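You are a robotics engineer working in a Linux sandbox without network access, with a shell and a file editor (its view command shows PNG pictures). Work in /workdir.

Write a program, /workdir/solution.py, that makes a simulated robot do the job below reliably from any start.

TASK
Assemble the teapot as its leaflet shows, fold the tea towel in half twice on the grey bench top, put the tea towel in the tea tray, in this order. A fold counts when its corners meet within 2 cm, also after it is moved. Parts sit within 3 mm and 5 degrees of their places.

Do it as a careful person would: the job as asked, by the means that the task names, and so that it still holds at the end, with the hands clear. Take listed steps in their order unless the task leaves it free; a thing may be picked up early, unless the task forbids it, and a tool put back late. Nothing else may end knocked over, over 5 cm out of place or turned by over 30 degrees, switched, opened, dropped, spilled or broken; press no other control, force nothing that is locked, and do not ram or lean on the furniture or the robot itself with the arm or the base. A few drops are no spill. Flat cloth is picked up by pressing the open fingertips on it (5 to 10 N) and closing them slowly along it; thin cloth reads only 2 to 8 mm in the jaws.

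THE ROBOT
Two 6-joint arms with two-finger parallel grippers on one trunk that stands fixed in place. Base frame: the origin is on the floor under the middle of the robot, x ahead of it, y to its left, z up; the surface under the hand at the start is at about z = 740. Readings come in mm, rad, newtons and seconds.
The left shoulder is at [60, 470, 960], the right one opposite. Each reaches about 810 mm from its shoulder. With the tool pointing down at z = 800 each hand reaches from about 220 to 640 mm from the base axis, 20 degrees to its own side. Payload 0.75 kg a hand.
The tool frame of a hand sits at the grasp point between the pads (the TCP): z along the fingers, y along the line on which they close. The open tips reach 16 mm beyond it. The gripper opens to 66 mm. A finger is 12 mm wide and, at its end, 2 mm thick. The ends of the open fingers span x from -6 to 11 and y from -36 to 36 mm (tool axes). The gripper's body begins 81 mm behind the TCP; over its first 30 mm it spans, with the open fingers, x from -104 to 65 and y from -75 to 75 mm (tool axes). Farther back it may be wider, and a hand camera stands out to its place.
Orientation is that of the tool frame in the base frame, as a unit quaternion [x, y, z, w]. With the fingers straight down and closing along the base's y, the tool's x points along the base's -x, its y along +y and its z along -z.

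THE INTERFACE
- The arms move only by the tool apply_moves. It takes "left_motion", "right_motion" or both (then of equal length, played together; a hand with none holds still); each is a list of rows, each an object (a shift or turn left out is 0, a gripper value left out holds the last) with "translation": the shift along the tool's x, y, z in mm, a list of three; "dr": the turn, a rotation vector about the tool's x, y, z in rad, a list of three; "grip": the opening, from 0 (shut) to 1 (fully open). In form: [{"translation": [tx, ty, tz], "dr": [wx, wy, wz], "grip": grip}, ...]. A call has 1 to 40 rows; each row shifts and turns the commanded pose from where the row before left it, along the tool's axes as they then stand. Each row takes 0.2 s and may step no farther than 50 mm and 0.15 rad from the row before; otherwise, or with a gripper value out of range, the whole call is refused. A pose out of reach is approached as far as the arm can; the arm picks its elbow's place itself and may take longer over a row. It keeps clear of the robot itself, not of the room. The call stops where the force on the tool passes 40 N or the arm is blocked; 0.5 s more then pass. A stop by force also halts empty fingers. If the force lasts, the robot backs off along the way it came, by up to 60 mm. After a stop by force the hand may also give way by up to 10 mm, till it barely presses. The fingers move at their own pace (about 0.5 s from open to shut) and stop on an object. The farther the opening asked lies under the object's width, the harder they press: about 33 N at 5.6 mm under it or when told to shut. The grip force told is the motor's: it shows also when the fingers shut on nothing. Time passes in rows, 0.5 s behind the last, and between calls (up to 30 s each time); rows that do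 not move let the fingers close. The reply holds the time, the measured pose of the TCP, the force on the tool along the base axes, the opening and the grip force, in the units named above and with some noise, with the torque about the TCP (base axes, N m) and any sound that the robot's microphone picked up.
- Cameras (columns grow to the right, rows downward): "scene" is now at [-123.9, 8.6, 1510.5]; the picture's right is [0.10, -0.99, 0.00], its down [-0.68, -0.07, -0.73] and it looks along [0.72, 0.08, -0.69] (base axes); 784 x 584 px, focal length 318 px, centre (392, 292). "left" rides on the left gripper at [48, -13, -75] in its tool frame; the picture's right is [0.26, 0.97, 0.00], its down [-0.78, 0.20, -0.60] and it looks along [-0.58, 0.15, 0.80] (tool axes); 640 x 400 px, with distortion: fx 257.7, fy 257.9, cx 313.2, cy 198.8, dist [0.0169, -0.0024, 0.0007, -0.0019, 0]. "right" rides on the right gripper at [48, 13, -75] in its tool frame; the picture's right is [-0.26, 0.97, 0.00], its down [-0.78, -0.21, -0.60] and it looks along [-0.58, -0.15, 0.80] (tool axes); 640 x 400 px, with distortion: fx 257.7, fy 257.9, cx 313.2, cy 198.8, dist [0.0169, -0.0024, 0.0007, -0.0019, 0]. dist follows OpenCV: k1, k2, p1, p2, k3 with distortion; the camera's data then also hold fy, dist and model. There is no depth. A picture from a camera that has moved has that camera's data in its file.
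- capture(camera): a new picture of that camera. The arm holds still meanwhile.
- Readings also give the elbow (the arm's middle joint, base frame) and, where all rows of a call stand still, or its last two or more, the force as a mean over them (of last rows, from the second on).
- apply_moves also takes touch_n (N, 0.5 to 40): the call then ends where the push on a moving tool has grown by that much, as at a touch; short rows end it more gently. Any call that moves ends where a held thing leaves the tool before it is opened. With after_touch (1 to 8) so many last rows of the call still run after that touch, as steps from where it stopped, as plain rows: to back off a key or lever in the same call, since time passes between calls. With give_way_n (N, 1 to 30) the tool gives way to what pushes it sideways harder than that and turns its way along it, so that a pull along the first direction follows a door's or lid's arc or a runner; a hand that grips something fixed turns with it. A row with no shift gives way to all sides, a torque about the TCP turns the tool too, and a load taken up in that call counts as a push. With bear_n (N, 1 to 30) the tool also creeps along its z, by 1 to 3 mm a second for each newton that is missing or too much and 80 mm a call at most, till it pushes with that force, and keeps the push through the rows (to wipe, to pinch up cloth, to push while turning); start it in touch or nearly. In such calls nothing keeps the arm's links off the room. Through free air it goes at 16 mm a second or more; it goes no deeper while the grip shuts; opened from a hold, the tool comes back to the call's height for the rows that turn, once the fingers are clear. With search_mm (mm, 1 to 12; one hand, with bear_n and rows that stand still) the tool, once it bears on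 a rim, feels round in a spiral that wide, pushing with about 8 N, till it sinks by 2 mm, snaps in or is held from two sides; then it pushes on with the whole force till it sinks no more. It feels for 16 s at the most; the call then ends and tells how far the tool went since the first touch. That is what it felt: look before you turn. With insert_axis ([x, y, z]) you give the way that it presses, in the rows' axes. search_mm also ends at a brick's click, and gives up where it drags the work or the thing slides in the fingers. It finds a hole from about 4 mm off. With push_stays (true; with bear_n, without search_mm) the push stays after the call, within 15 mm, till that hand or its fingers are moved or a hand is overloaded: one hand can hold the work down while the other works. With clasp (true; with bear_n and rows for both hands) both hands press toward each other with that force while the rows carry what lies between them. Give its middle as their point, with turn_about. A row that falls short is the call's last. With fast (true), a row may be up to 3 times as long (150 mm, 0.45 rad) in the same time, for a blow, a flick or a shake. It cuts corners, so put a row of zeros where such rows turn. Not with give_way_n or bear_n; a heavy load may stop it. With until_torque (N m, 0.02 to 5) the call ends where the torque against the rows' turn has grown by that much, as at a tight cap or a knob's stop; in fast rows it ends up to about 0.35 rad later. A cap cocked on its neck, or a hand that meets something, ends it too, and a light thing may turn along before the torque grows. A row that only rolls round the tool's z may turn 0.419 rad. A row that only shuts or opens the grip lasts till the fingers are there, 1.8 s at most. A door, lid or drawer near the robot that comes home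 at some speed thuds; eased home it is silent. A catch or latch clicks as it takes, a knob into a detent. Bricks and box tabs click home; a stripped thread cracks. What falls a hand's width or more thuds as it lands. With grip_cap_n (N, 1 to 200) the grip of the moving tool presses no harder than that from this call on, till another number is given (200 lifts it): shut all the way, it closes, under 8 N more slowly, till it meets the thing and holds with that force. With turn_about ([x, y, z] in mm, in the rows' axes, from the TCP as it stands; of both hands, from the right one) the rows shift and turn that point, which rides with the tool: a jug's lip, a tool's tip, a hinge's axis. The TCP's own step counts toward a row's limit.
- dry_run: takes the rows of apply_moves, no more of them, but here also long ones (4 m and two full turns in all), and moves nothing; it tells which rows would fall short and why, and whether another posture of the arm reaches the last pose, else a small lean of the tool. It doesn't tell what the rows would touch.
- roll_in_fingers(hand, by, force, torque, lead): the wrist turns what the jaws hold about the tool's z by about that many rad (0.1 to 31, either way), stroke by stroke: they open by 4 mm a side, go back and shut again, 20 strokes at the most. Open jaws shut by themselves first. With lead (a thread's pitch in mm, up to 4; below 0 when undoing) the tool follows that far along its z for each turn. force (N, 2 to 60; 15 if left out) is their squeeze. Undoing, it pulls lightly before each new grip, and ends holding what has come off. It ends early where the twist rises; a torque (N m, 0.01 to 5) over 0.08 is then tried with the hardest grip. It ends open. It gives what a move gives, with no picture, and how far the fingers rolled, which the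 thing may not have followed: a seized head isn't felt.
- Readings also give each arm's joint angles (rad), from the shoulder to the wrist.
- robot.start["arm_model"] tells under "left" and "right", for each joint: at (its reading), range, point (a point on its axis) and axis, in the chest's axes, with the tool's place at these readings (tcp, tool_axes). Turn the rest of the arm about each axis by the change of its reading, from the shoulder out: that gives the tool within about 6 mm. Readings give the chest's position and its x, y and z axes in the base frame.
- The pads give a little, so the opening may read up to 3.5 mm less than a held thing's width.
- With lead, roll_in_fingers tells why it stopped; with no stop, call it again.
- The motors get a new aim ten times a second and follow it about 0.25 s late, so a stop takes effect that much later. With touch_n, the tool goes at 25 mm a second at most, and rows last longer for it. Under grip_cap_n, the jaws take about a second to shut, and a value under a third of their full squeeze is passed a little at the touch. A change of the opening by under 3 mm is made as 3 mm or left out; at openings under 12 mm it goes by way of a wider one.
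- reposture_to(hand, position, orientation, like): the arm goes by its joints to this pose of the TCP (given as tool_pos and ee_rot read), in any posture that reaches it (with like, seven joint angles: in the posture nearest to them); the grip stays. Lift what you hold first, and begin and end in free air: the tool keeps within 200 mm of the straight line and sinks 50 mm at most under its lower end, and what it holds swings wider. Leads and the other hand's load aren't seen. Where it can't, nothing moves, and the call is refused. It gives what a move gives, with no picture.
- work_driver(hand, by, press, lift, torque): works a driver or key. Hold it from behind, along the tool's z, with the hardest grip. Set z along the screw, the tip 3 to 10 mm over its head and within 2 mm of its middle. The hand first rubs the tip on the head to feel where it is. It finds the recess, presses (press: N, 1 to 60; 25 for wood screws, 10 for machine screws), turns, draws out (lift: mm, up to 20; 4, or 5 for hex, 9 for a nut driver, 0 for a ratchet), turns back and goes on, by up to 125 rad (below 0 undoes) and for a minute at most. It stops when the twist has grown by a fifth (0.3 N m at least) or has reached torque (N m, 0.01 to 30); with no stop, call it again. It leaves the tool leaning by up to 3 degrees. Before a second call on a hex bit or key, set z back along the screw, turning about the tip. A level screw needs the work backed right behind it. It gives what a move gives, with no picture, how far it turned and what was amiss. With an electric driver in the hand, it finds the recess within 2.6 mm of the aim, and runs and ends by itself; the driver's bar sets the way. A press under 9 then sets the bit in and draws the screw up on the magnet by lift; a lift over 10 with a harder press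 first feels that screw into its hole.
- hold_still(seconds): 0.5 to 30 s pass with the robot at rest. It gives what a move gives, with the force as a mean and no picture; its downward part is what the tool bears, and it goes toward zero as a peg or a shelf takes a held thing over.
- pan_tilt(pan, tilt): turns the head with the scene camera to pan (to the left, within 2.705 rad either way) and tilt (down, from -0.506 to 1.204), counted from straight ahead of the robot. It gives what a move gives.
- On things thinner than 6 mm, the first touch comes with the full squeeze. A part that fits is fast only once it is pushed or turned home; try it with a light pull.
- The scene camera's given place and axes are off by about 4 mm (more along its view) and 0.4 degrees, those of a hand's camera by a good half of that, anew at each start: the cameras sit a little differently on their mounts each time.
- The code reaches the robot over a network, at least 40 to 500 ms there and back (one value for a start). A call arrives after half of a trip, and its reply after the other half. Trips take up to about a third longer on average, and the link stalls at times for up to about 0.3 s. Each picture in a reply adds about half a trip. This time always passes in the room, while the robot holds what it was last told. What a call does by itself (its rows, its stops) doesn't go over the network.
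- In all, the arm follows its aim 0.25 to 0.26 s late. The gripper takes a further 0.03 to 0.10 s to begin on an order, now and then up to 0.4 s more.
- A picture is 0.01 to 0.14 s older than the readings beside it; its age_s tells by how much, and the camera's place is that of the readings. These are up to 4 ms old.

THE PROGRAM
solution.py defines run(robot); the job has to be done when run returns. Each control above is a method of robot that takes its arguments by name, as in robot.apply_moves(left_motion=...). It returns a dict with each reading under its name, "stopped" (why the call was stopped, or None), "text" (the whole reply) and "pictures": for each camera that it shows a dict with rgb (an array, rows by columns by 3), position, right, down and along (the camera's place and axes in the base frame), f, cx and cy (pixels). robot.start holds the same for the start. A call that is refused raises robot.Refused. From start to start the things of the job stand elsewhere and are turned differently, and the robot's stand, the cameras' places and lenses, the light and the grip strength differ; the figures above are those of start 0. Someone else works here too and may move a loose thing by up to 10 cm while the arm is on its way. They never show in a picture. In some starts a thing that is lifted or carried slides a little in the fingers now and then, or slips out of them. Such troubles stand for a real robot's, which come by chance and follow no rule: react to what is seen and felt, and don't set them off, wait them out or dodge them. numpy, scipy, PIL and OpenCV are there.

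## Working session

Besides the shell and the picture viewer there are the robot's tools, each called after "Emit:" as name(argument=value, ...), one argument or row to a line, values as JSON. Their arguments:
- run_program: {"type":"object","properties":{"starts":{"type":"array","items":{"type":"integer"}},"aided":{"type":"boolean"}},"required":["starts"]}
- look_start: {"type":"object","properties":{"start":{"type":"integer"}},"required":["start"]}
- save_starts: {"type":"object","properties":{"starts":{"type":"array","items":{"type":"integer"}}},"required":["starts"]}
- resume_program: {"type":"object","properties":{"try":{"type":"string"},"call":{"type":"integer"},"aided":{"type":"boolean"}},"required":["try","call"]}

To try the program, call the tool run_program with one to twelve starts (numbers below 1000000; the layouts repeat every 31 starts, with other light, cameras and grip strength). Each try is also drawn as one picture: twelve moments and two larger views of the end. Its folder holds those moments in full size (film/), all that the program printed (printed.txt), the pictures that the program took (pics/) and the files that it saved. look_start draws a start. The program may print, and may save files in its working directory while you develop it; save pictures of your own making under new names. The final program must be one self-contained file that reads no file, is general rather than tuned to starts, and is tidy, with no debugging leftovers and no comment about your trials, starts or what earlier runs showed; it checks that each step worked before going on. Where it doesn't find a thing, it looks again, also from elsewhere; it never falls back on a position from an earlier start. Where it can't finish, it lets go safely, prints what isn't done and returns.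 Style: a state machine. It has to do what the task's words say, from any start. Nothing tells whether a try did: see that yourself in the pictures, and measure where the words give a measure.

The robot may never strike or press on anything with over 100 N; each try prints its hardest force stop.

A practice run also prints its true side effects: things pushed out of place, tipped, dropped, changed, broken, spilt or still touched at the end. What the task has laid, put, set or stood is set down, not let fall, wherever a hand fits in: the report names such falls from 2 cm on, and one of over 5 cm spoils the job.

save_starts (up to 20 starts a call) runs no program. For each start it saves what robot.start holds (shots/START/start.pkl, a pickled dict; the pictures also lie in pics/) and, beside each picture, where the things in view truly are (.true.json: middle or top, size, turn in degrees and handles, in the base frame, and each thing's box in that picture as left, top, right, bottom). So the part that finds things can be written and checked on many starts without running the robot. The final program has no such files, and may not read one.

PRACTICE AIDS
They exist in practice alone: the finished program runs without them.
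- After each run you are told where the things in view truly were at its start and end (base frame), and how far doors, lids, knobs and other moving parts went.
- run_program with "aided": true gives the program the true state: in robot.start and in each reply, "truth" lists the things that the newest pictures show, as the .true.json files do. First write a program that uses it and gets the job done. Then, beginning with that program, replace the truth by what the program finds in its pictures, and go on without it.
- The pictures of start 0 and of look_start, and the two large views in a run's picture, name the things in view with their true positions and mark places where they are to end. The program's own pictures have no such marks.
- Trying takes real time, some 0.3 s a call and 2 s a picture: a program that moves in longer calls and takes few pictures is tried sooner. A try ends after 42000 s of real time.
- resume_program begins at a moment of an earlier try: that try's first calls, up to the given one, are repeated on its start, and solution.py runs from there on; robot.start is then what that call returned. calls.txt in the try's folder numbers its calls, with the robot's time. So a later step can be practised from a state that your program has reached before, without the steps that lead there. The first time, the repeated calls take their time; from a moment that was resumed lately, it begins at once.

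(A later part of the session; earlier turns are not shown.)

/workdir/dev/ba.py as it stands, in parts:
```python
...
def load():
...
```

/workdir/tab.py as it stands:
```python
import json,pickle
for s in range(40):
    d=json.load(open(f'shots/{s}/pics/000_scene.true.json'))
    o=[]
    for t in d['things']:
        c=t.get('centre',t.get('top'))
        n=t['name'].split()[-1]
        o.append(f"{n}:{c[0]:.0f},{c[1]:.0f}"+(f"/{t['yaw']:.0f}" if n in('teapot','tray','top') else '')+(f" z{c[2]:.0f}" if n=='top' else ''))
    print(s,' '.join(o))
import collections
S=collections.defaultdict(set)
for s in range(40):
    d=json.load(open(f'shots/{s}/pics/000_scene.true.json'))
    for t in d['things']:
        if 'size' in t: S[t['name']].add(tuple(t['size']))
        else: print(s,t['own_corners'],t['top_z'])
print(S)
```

```bash
cd /workdir && cat dev/cloth1.py dev/dbg.py && ls runs/007_start9 runs/007_start9/film runs/007_start9/pics
```

```text
OFFS={435:([-0.64,-0.46,0.68,1.69,-1.29,0.2],[0.82,-0.25,0.73,-1.53,-1.56,2.85]),385:([0.36,-0.09,0.0,-0.71,-0.08,1.86],[1.34,0.82,-1.13,-3.78,1.11,2.3]),
386:([0.2,-0.0,-0.11,-0.41,0.18,-2.23],[-1.71,0.02,-0.28,4.69,0.2,-1.85]),413:([-1.05,0.43,-0.96,2.2,2.05,-1.28],[-0.82,-0.76,1.62,2.27,-2.86,0.71])}
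def pinch_axes(arm,p,closing,extra=()):
    best=None
    for lean in np.arange(0,46,5)*DEG:
        for h in (bearing(closing)+np.pi/2,bearing(closing)-np.pi/2):
            A=rot_z(h)@rot_y(-lean)@TOOL_DOWN
            if abs(wrap(h-bearing(p-arm.shoulder)))<np.pi/2 and all(arm.reaches((q-A@FINGERTIP,A)) for q in (p,*extra)): return A
    raise StepFailed('reach')
def run(robot):
    robot=Spy(robot);g=Rig(robot);L,R=g.arms
    key=int(truth('towel')['centre'][0]);o=OFFS[key]
    L.offset=np.array(o[0])*DEG*[-1,1,1,-1,1,-1];R.offset=np.array(o[1])*DEG
    def look(tag,*c):
        for n in c: robot.capture(camera=n)
        robot.capture(camera='scene');dbg(tag,L.opening,R.opening,dbg_true('towel'));return np.array(truth('towel')['own_corners'])
    def park(a):
        p=np.array([300,a.sign*520,1000.]);g.move(a,(at_height(a.pose[0],950),a.pose[1]),(p,a.facing(p)))
    tip=lambda p,A:(p-A@FINGERTIP,A)
    def pinch(P,w):
        for a,(p,A) in P.items():
            g.grip([a],w);g.move(a,tip(at_height(p,930),A),tip(at_height(p,775),A));g.settle(a,tip(at_height(p,762),A),1.5)
            g.move(a,tip(at_height(p,725),A),step=4,touch_n=4);dbg('touch',a.pose[0]+A@FINGERTIP-p,a.force)
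        g.play({a:[{}]*5+[{'grip':x/66} for x in np.linspace(w-4,0,7)]+[{}] for a in P},bear_n=7)
        for a,(p,A) in P.items(): dbg('closed',a.pose[0]+A@FINGERTIP-p,a.force,a.opening)
    def carry(P,offs,turn=None):
        g.follow({a:[tip(at_height(p,740)+d,A if turn is None else turn[i]@A) for i,d in enumerate(offs)] for a,(p,A) in P.items()})
    seg=lambda a,b,n:[a+(b-a)*t for t in np.arange(1,n+1)/n]
    park(L);park(R)
    c=look('start');m=c.mean(0);u=unit(c[1]+c[2]-c[0]-c[3]);v=unit(c[2]+c[3]-c[0]-c[1]);u[2]=v[2]=0
    if key in(435,385):
        P={a:(m+v*s,pinch_axes(a,m+v*s,u)) for a,s in((L,120),(R,-120))}
        pinch(P,36);look('pinched','left')
        carry(P,seg(0*UP,165*UP,14));look('lifted','left')
        carry(P,seg(165*UP,165*UP+30*u,4)+seg(165*UP+30*u,140*UP+20*u,4)+[140*np.cos(t)*UP+(20-140*np.sin(t))*u+UP*12*np.sin(t) for t in np.linspace(0,np.pi/2,20)[1:]]);look('laid','left')
    else:
        e=(c[1]+c[2])/2-u*12
        P={a:(e+v*s,pinch_axes(a,e+v*s,u)) for a,s in((L,125),(R,-125))}
        pinch(P,36);look('pinched','left')
        T=np.linspace(0,np.pi,31)[1:];arc=[(135*np.cos(t)-135)*u+UP*(115*np.sin(t)+12*t/np.pi) for t in T]
        carry(P,arc[:15]);look('lifted','left');carry(P,arc[15:]);look('laid','left')
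    g.grip(P,20,30,40);look('opened','left')
    g.follow({a:a.line((a.pose[0]+UP*100,a.pose[1]),count=8) for a in P});look('clear','left');park(L);park(R)
    c=look('fold1')
    m=np.array(truth('towel')['centre']);v=unit(c[2]+c[3]-c[0]-c[1]);v[2]=0;u=np.cross(v,UP)
    a=L if m[1]>0 else R
    P={a:(m,pinch_axes(a,m,v))};pinch(P,44);look('pinched',a.side)
    carry(P,seg(0*UP,120*UP,10));look('lifting',a.side);carry(P,seg(120*UP,230*UP,10));look('lifted',a.side)
    d=v*a.sign
    carry(P,seg(230*UP,230*UP-60*d,6)+seg(230*UP-60*d,200*UP-55*d,4)+[200*np.cos(t)*UP+(200*np.sin(t)-55)*d+UP*15*np.sin(t) for t in np.linspace(0,np.pi/2,24)[1:]]);look('laid',a.side)
    g.grip(P,30,40,50);g.shift(a,UP*100,step=12);look('clear',a.side);park(a);look('fold2')
import pickle, time
np.set_printoptions(precision=1, suppress=True, linewidth=220)
_LOG = []
_ST = {"t": 0.0, "n": 0, "truth": {}, "dump": []}


def dbg(*a):
    line = f"[{_ST['n']} {_ST['t']:.0f}] " + " ".join(f"{x:.2f}" if isinstance(x, (float, np.floating)) else str(x) for x in a)
    with open("log.txt", "a") as f:
        f.write(line + "\n")


def dbg_reply(r, rows, options):
    x = [l for l in r["text"].split("\n") if not l.startswith(("t:", "left_", "right_", "chest", "head")) and "joints allow" not in l and "as much as was asked" not in l]
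    if x:
        dbg("TEXT", x)


def truth(name):
    return _ST["truth"].get(name)


def dbg_true(name):
    t = truth(name)
    if t is None:
        return ""
    if "own_corners" in t:
        c = np.array(t["own_corners"])
        d = lambda i, j: round(float(np.linalg.norm(c[i] - c[j])))
        return f"TRUE {c.astype(int).tolist()} top {t['top_z']} open {t['lies_open']} d01 {d(0,1)} d23 {d(2,3)} d03 {d(0,3)} d12 {d(1,2)} d02 {d(0,2)} d13 {d(1,3)} " + str({k: v for k, v in t.items() if k not in ('name', 'corners', 'own_corners', 'top_z', 'lies_open', 'centre')})
    return f"TRUE {t.get('centre', t.get('top'))} z {t.get('foot_top_z')} tilt {t.get('tilt')}"


class Spy:
    def __init__(self, robot):
        self._r = robot
        self.start = robot.start
        self.Refused = robot.Refused
        self._note(robot.start)

    def _note(self, r):
        if r.get("t") is not None:
            _ST["t"] = r["t"]
        for t in r.get("truth") or []:
            _ST["truth"][t["name"].split()[-1] if t["name"] != "tea tray" else "teatray"] = t

    def __getattr__(self, name):
        def call(**k):
            r = getattr(self._r, name)(**k)
            _ST["n"] += 1
            self._note(r)
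            return r
        return call
runs/007_start9:
calls.txt
film
film.png
log.txt
pics
printed.txt
solution.py

runs/007_start9/film:
00_0s.png
01_8s.png
02_28s.png
03_39s.png
04_54s.png
05_67s.png
06_77s.png
07_95s.png
08_105s.png
09_113s.png
10_128s.png
11_132s.png

runs/007_start9/pics:
000_left.json
000_left.png
000_right.json
000_right.png
000_scene.json
000_scene.png
004_scene.json
004_scene.png
028_left.json
028_left.png
029_scene.json
029_scene.png
031_left.json
031_left.png
032_scene.json
032_scene.png
034_left.json
034_left.png
035_scene.json
035_scene.png
037_left.json
037_left.png
038_scene.json
038_scene.png
040_left.json
040_left.png
041_scene.json
041_scene.png
045_scene.json
045_scene.png
058_right.json
058_right.png
059_scene.json
059_scene.png
061_right.json
061_right.png
062_scene.json
062_scene.png
064_right.json
064_right.png
065_scene.json
065_scene.png
068_right.json
068_right.png
069_scene.json
069_scene.png
072_right.json
072_right.png
073_scene.json
073_scene.png
075_scene.json
075_scene.png
```

View /workdir/runs/007_start9/film.png

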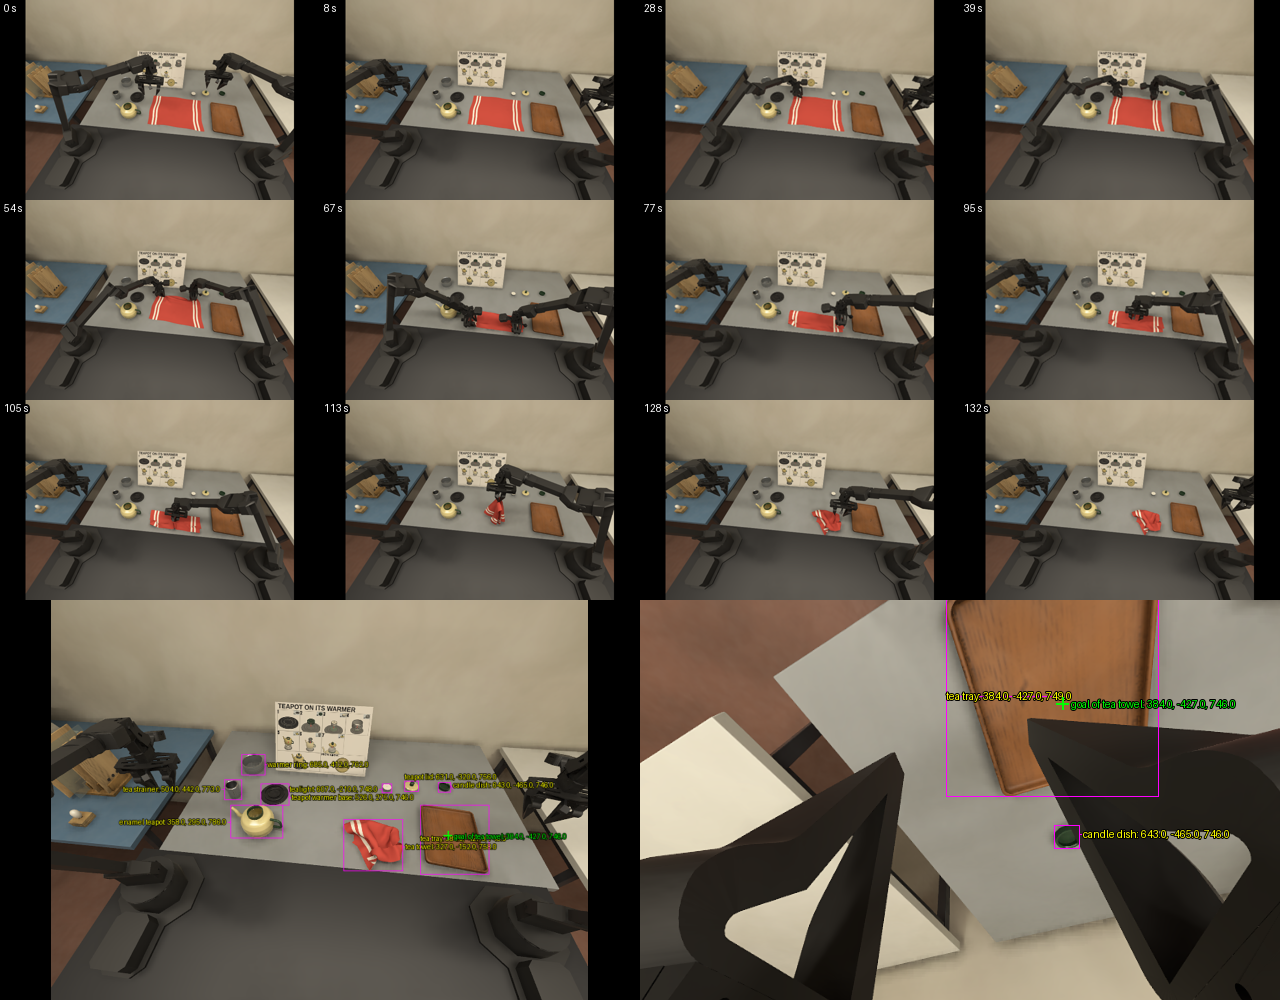

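```bash
cd /workdir && cat runs/007_start9/log.txt | cut -c1-420; cat dev/mont.py; python3 -c "
import json
print(json.dumps(json.load(open('shots/9/pics/000_scene.true.json')))[:5000])"
```

```text
[3 8] start 66.00 66.00 TRUE [[260, -260, 741], [541, -269, 741], [559, 133, 741], [278, 142, 744]] top 744.0 open 1.0 d01 281 d23 281 d03 402 d12 402 d02 494 d13 488 {}
[11 26] touch [-1.1  0.1 13.6] [-2.6  1.5 -1.2]
[19 44] touch [ 0.4  0.4 -0.5] [0.1 0.5 3.1]
[20 54] closed [  4.9 -18.4   1.5] [-4.7  4.1 10.5] 4.20
[20 54] closed [ 3.9  1.5 -0.5] [-3.3 -2.1  7.2] 2.30
[22 54] pinched 4.20 2.30 TRUE [[283, -261, 741], [562, -241, 741], [581, 94, 749], [323, 141, 743]] top 759.0 open 0.91 d01 280 d23 262 d03 404 d12 336 d02 464 d13 451 {}
[25 59] lifted 4.00 2.30 TRUE [[282, -261, 741], [436, -188, 854], [441, 93, 843], [315, 141, 744]] top 879.0 open 0.48 d01 204 d23 167 d03 403 d12 281 d02 401 d13 367 {}
[28 64] laid 3.90 2.30 TRUE [[282, -261, 741], [291, -217, 744], [307, 119, 744], [315, 140, 741]] top 777.0 open 0.5 d01 45 d23 23 d03 402 d12 336 d02 381 d13 358 {}
[31 67] opened 39.90 40.30 TRUE [[282, -262, 741], [301, -235, 744], [319, 114, 744], [315, 140, 741]] top 762.0 open 0.51 d01 33 d23 26 d03 403 d12 349 d02 378 d13 375 {}
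[34 70] clear 39.90 40.30 TRUE [[282, -262, 741], [301, -235, 744], [318, 114, 744], [315, 140, 741]] top 761.0 open 0.51 d01 33 d23 26 d03 403 d12 349 d02 378 d13 375 {}
[37 82] fold1 39.90 40.30 TRUE [[282, -262, 741], [301, -235, 744], [318, 114, 744], [315, 140, 741]] top 761.0 open 0.51 d01 33 d23 26 d03 403 d12 349 d02 378 d13 375 {}
[45 100] touch [-0.2  0.6 -2.3] [ 1.2 -0.2  5.3]
[46 105] closed [ 2.3  3.7 -2.3] [-2.8 -3.7  8.9] 2.10
[48 105] pinched 39.90 2.10 TRUE [[278, -241, 741], [296, -222, 744], [313, 100, 744], [316, 133, 741]] top 767.0 open 0.45 d01 26 d23 33 d03 376 d12 322 d02 343 d13 356 {}
[51 109] lifting 39.90 2.00 TRUE [[272, -191, 741], [289, -171, 744], [292, 37, 744], [299, 69, 741]] top 871.0 open 0.31 d01 26 d23 33 d03 261 d12 208 d02 229 d13 240 {}
[54 113] lifted 39.90 2.00 TRUE [[324, -96, 741], [325, -78, 793], [293, -21, 795], [378, -32, 757]] top 987.0 open 0.12 d01 55 d23 94 d03 85 d12 65 d02 97 d13 79 {}
[57 122] laid 39.90 2.10 TRUE [[321, -64, 741], [326, -109, 749], [216, -123, 747], [363, -55, 741]] top 798.0 open 0.25 d01 46 d23 162 d03 43 d12 111 d02 121 d13 66 {}
[61 127] clear 39.90 50.10 TRUE [[321, -64, 741], [326, -108, 749], [216, -123, 747], [363, -55, 742]] top 797.0 open 0.26 d01 45 d23 162 d03 43 d12 111 d02 121 d13 65 {}
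[63 132] fold2 39.90 50.10 TRUE [[321, -64, 741], [326, -108, 749], [216, -123, 747], [363, -55, 742]] top 797.0 open 0.26 d01 45 d23 162 d03 43 d12 111 d02 121 d13 65 {}
import sys,cv2,numpy as np,os
# usage: mont.py out cols scale rot files...
out,cols,sc,rot=sys.argv[1],int(sys.argv[2]),float(sys.argv[3]),int(sys.argv[4])
ims=[]
for f in sys.argv[5:]:
    im=cv2.imread(f)
    if rot and 'scene' not in f: im=im[::-1,::-1].copy()
    if im.shape[1]==784: im=im[100:500,72:712].copy()
    im=cv2.resize(im,(int(640*sc),int(400*sc)),interpolation=cv2.INTER_CUBIC if sc>1 else cv2.INTER_AREA)
    cv2.putText(im,os.path.basename(f)[:-4],(5,15),0,0.5,(0,255,255),1)
    ims.append(im)
while len(ims)%cols: ims.append(ims[0]*0)
cv2.imwrite(out,np.vstack([np.hstack(ims[i:i+cols]) for i in range(0,len(ims),cols)]))
{"time_s": 0.0, "things": [{"name": "teapot warmer base", "centre": [526.0, 275.0, 746.0], "size": [120.0, 120.0, 13.0], "yaw": -172.0, "tilt": 0, "foot_top_z": [740.0, 753.0], "box": [306, 268, 347, 299]}, {"name": "candle dish", "centre": [643.0, -465.0, 746.0], "size": [48.0, 48.0, 13.0], "yaw": -85.0, "tilt": 0, "foot_top_z": [740.0, 753.0], "box": [565, 266, 583, 280]}, {"name": "tealight", "centre": [607.0, -210.0, 748.0], "size": [38.0, 38.0, 16.0], "yaw": 31.0, "tilt": 0, "foot_top_z": [740.0, 756.0], "box": [483, 268, 497, 281]}, {"name": "warmer ring", "centre": [685.0, 412.0, 762.0], "size": [98.0, 98.0, 45.0], "yaw": 33.0, "tilt": 0, "foot_top_z": [740.0, 785.0], "box": [278, 225, 312, 255]}, {"name": "enamel teapot", "centre": [358.0, 295.0, 786.0], "size": [203.0, 122.0, 92.0], "yaw": -101.0, "tilt": 0, "foot_top_z": [740.0, 832.0], "box": [262, 299, 338, 347]}, {"name": "tea strainer", "centre": [504.0, 442.0, 773.0], "size": [58.0, 58.0, 67.0], "yaw": -16.0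, "tilt": 0, "foot_top_z": [740.0, 807.0], "box": [253, 262, 278, 291]}, {"name": "teapot lid", "centre": [631.0, -320.0, 756.0], "size": [60.0, 60.0, 32.0], "yaw": 115.0, "tilt": 0, "foot_top_z": [740.0, 772.0], "box": [516, 264, 536, 279]}, {"name": "tea towel", "centre": [413.0, -59.0, 741.0], "corners": [[278.0, 142.0, 744.0], [260.0, -260.0, 741.0], [541.0, -269.0, 741.0], [559.0, 133.0, 741.0]], "top_z": 744.0, "own_corners": [[260.0, -260.0, 741.0], [541.0, -269.0, 741.0], [559.0, 133.0, 741.0], [278.0, 142.0, 744.0]], "lies_open": 1.0, "box": [356, 279, 522, 384]}, {"name": "grey bench top", "top": [600.0, -50.0, 740.0], "size": [1340.0, 740.0], "yaw": -90.0}, {"name": "tray", "top": [384.0, -427.0, 746.0], "size": [188.0, 248.0], "yaw": -96.0}, {"name": "tea tray", "centre": [384.0, -427.0, 749.0], "size": [200.0, 260.0, 18.0], "yaw": -96.0, "tilt": 0, "foot_top_z": [740.0, 758.0], "box": [539, 299, 639, 400]}]}
```

```bash
cd /workdir && P=runs/007_start9/pics && python3 dev/mont.py /tmp/m.png 3 0.8 1 $P/028_left.png $P/031_left.png $P/034_left.png $P/037_left.png $P/040_left.png $P/045_scene.png $P/058_right.png $P/061_right.png $P/072_right.png; python3 tab.py | head -40
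```

```text
0 base:519,439 dish:668,-109 tealight:694,-316 ring:609,590 teapot:327,484/-103 strainer:490,689 lid:632,94 towel:435,151 top:600,150/-90 z740 tray:435,-213/-91
1 base:440,484 dish:704,-196 tealight:575,-112 ring:598,688 teapot:276,475/-88 strainer:570,430 lid:651,-344 towel:385,151 top:550,150/-90 z740 tray:362,-237/-95
2 base:484,341 dish:630,104 tealight:766,-421 ring:597,519 teapot:317,376/-82 strainer:444,470 lid:704,-249 towel:386,44 top:600,50/-90 z740 tray:397,-298/-93
3 base:469,262 dish:584,-47 tealight:566,-428 ring:552,451 teapot:294,294/-110 strainer:593,237 lid:448,-572 towel:402,-69 top:550,-50/-90 z740 tray:339,-379/-92 tray:339,-379/-92
4 base:432,190 dish:567,-164 tealight:715,-225 ring:574,328 teapot:272,297/-99 strainer:425,456 lid:606,-516 towel:353,-102 top:550,-100/-90 z740 tray:334,-459/-93 tray:334,-459/-93
5 base:507,274 dish:695,-496 tealight:613,-166 ring:595,458 teapot:345,362/-90 strainer:468,505 lid:573,-337 towel:407,-5 top:600,0/-90 z740 tray:373,-316/-91
6 base:426,329 dish:567,147 tealight:711,-345 ring:479,557 teapot:267,407/-97 strainer:553,311 lid:692,-156 towel:364,69 top:550,50/-90 z740 tray:354,-297/-93 leaflet:756,219
7 base:484,335 dish:445,-450 tealight:609,-202 ring:635,481 teapot:305,406/-93 strainer:662,213 lid:753,-336 towel:455,48 top:600,50/-90 z740 tray:382,-279/-81 tray:382,-279/-81
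8 base:431,325 dish:668,-172 tealight:679,-254 ring:532,453 teapot:277,340/-82 strainer:586,260 lid:600,-397 towel:342,-10 top:550,0/-90 z740 tray:371,-353/-88 tray:371,-353/-88
9 base:526,275 dish:643,-465 tealight:607,-210 ring:685,412 teapot:358,295/-101 strainer:504,442 lid:631,-320 towel:413,-59 top:600,-50/-90 z740 tray:384,-427/-96 tray:384,-427/-96
10 base:452,294 dish:612,-87 tealight:538,-407 ring:435,462 teapot:288,416/-89 strainer:619,282 lid:548,-303 towel:367,10 top:550,0/-90 z740 tray:322,-326/-90 tray:322,-326/-90 leaflet:786,200
11 base:525,490 dish:544,-56 tealight:623,127 ring:615,712 teapot:253,528/76 strainer:481,635 lid:471,-335 towel:385,201 top:550,200/-90 z740 tray:335,-148/-92 tray:335,-148/-92 leaflet:779,401
12 base:492,349 dish:615,22 tealight:616,-94 ring:566,573 teapot:322,425/-91 strainer:452,526 lid:664,-460 towel:435,51 top:600,50/-90 z740 tray:375,-272/-87 tray:375,-272/-87 leaflet:772,332
13 base:535,355 dish:581,-249 tealight:619,-162 ring:643,562 teapot:351,380/-74 strainer:453,603 lid:585,-343 towel:399,53 top:600,50/-90 z740 tray:391,-301/-93 tray:391,-301/-93
14 base:594,262 dish:656,-136 tealight:759,-390 ring:571,498 teapot:326,302/-80 strainer:425,519 lid:640,-254 towel:435,-49 top:600,-50/-90 z740 tray:421,-378/-91 tray:421,-378/-91
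15 base:439,345 dish:554,-118 tealight:561,-231 ring:544,502 teapot:257,368/-88 strainer:397,517 lid:634,-397 towel:385,51 top:550,50/-90 z740 tray:341,-276/-84 tray:341,-276/-84
16 base:522,301 dish:621,-113 tealight:668,-352 ring:605,514 teapot:309,396/-87 strainer:479,461 lid:595,-461 towel:391,-21 top:550,0/-90 z740 tray:334,-352/-98 tray:334,-352/-98
17 base:611,353 dish:737,-279 tealight:647,-98 ring:574,534 teapot:326,433/-85 strainer:461,518 lid:647,-495 towel:435,51 top:600,50/-90 z740 tray:390,-284/-84
18 base:506,309 dish:389,-526 tealight:650,-307 ring:496,531 teapot:316,357/-101 strainer:355,525 lid:723,-214 towel:351,12 top:550,0/-90 z740 tray:369,-339/-94
19 base:499,242 dish:614,-101 tealight:628,-295 ring:637,284 teapot:319,336/-93 strainer:518,369 lid:753,-448 towel:435,-49 top:600,-50/-90 z740 tray:410,-398/-109 tray:410,-398/-109
20 base:485,288 dish:571,-536 tealight:604,-372 ring:521,502 teapot:333,326/-85 strainer:612,244 lid:664,-139 towel:402,4 top:600,0/-90 z740 tray:380,-347/-90 tray:380,-347/-90
21 base:476,445 dish:668,-205 tealight:607,69 ring:620,483 teapot:326,463/-91 strainer:552,617 lid:630,-96 towel:398,168 top:600,150/-90 z740 tray:391,-238/-76 tray:391,-238/-76
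22 base:526,269 dish:667,-383 tealight:656,-231 ring:554,408 teapot:317,357/-99 strainer:546,564 lid:736,-273 towel:363,-2 top:550,0/-90 z740 tray:403,-397/-78 tray:403,-397/-78
23 base:424,310 dish:582,-335 tealight:579,-70 ring:584,316 teapot:259,318/-95 strainer:342,544 lid:635,-236 towel:356,18 top:550,0/-90 z740 tray:362,-394/-91 tray:362,-394/-91
24 base:490,394 dish:584,-283 tealight:612,-493 ring:630,374 teapot:312,407/-95 strainer:490,527 lid:699,-323 towel:446,35 top:600,50/-90 z740 tray:401,-334/-90
25 base:428,413 dish:589,-254 tealight:590,-155 ring:579,463 teapot:278,435/-85 strainer:454,564 lid:713,-420 towel:439,104 top:550,100/-90 z740 tray:373,-267/-100 leaflet:766,300
26 base:481,402 dish:590,186 tealight:634,-148 ring:527,613 teapot:292,439/-77 strainer:408,647 lid:692,-271 towel:374,108 top:550,100/-90 z740 tray:354,-288/-81 tray:354,-288/-81 leaflet:779,213
27 base:485,259 dish:695,-423 tealight:621,-415 ring:618,305 teapot:316,340/-85 strainer:460,461 lid:722,-278 towel:448,-65 top:600,-50/-90 z740 tray:420,-364/-88 tray:420,-364/-88
28 base:443,390 dish:600,-28 tealight:597,-396 ring:582,421 teapot:293,477/-86 strainer:531,545 lid:699,-269 towel:399,96 top:550,100/-90 z740 tray:334,-227/-81 tray:334,-227/-81
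29 base:494,287 dish:578,-11 tealight:564,-514 ring:549,498 teapot:268,342/77 strainer:413,457 lid:755,-283 towel:371,-23 top:550,0/-90 z740 tray:349,-365/-96 tray:349,-365/-96
30 base:454,319 dish:654,-127 tealight:581,-126 ring:670,485 teapot:272,334/-100 strainer:598,353 lid:711,-458 towel:360,8 top:550,0/-90 z740 tray:389,-402/-87 tray:389,-402/-87
31 base:519,439 dish:668,-109 tealight:694,-316 ring:609,590 teapot:327,484/-103 strainer:490,689 lid:632,94 towel:435,151 top:600,150/-90 z740 tray:435,-213/-91 tray:435,-213/-91
32 base:440,484 dish:704,-196 tealight:575,-112 ring:598,688 teapot:276,475/-88 strainer:570,430 lid:651,-344 towel:385,151 top:550,150/-90 z740 tray:362,-237/-95
33 base:484,341 dish:630,104 tealight:766,-421 ring:597,519 teapot:317,376/-82 strainer:444,470 lid:704,-249 towel:386,44 top:600,50/-90 z740 tray:397,-298/-93
34 base:469,262 dish:584,-47 tealight:566,-428 ring:552,451 teapot:294,294/-110 strainer:593,237 lid:448,-572 towel:402,-69 top:550,-50/-90 z740 tray:339,-379/-92 tray:339,-379/-92
35 base:432,190 dish:567,-164 tealight:715,-225 ring:574,328 teapot:272,297/-99 strainer:425,456 lid:606,-516 towel:353,-102 top:550,-100/-90 z740 tray:334,-459/-93 tray:334,-459/-93
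36 base:507,274 dish:695,-496 tealight:613,-166 ring:595,458 teapot:345,362/-90 strainer:468,505 lid:573,-337 towel:407,-5 top:600,0/-90 z740 tray:373,-316/-91 leaflet:761,112
37 base:426,329 dish:567,147 tealight:711,-345 ring:479,557 teapot:267,407/-97 strainer:553,311 lid:692,-156 towel:364,69 top:550,50/-90 z740 tray:354,-297/-93 leaflet:756,219
38 base:484,335 dish:445,-450 tealight:609,-202 ring:635,481 teapot:305,406/-93 strainer:662,213 lid:753,-336 towel:455,48 top:600,50/-90 z740 tray:382,-279/-81
39 base:431,325 dish:668,-172 tealight:679,-254 ring:532,453 teapot:277,340/-82 strainer:586,260 lid:600,-397 towel:342,-10 top:550,0/-90 z740 tray:371,-353/-88 tray:371,-353/-88Exception ignored on flushing sys.stdout:
BrokenPipeError: [Errno 32] Broken pipe
```

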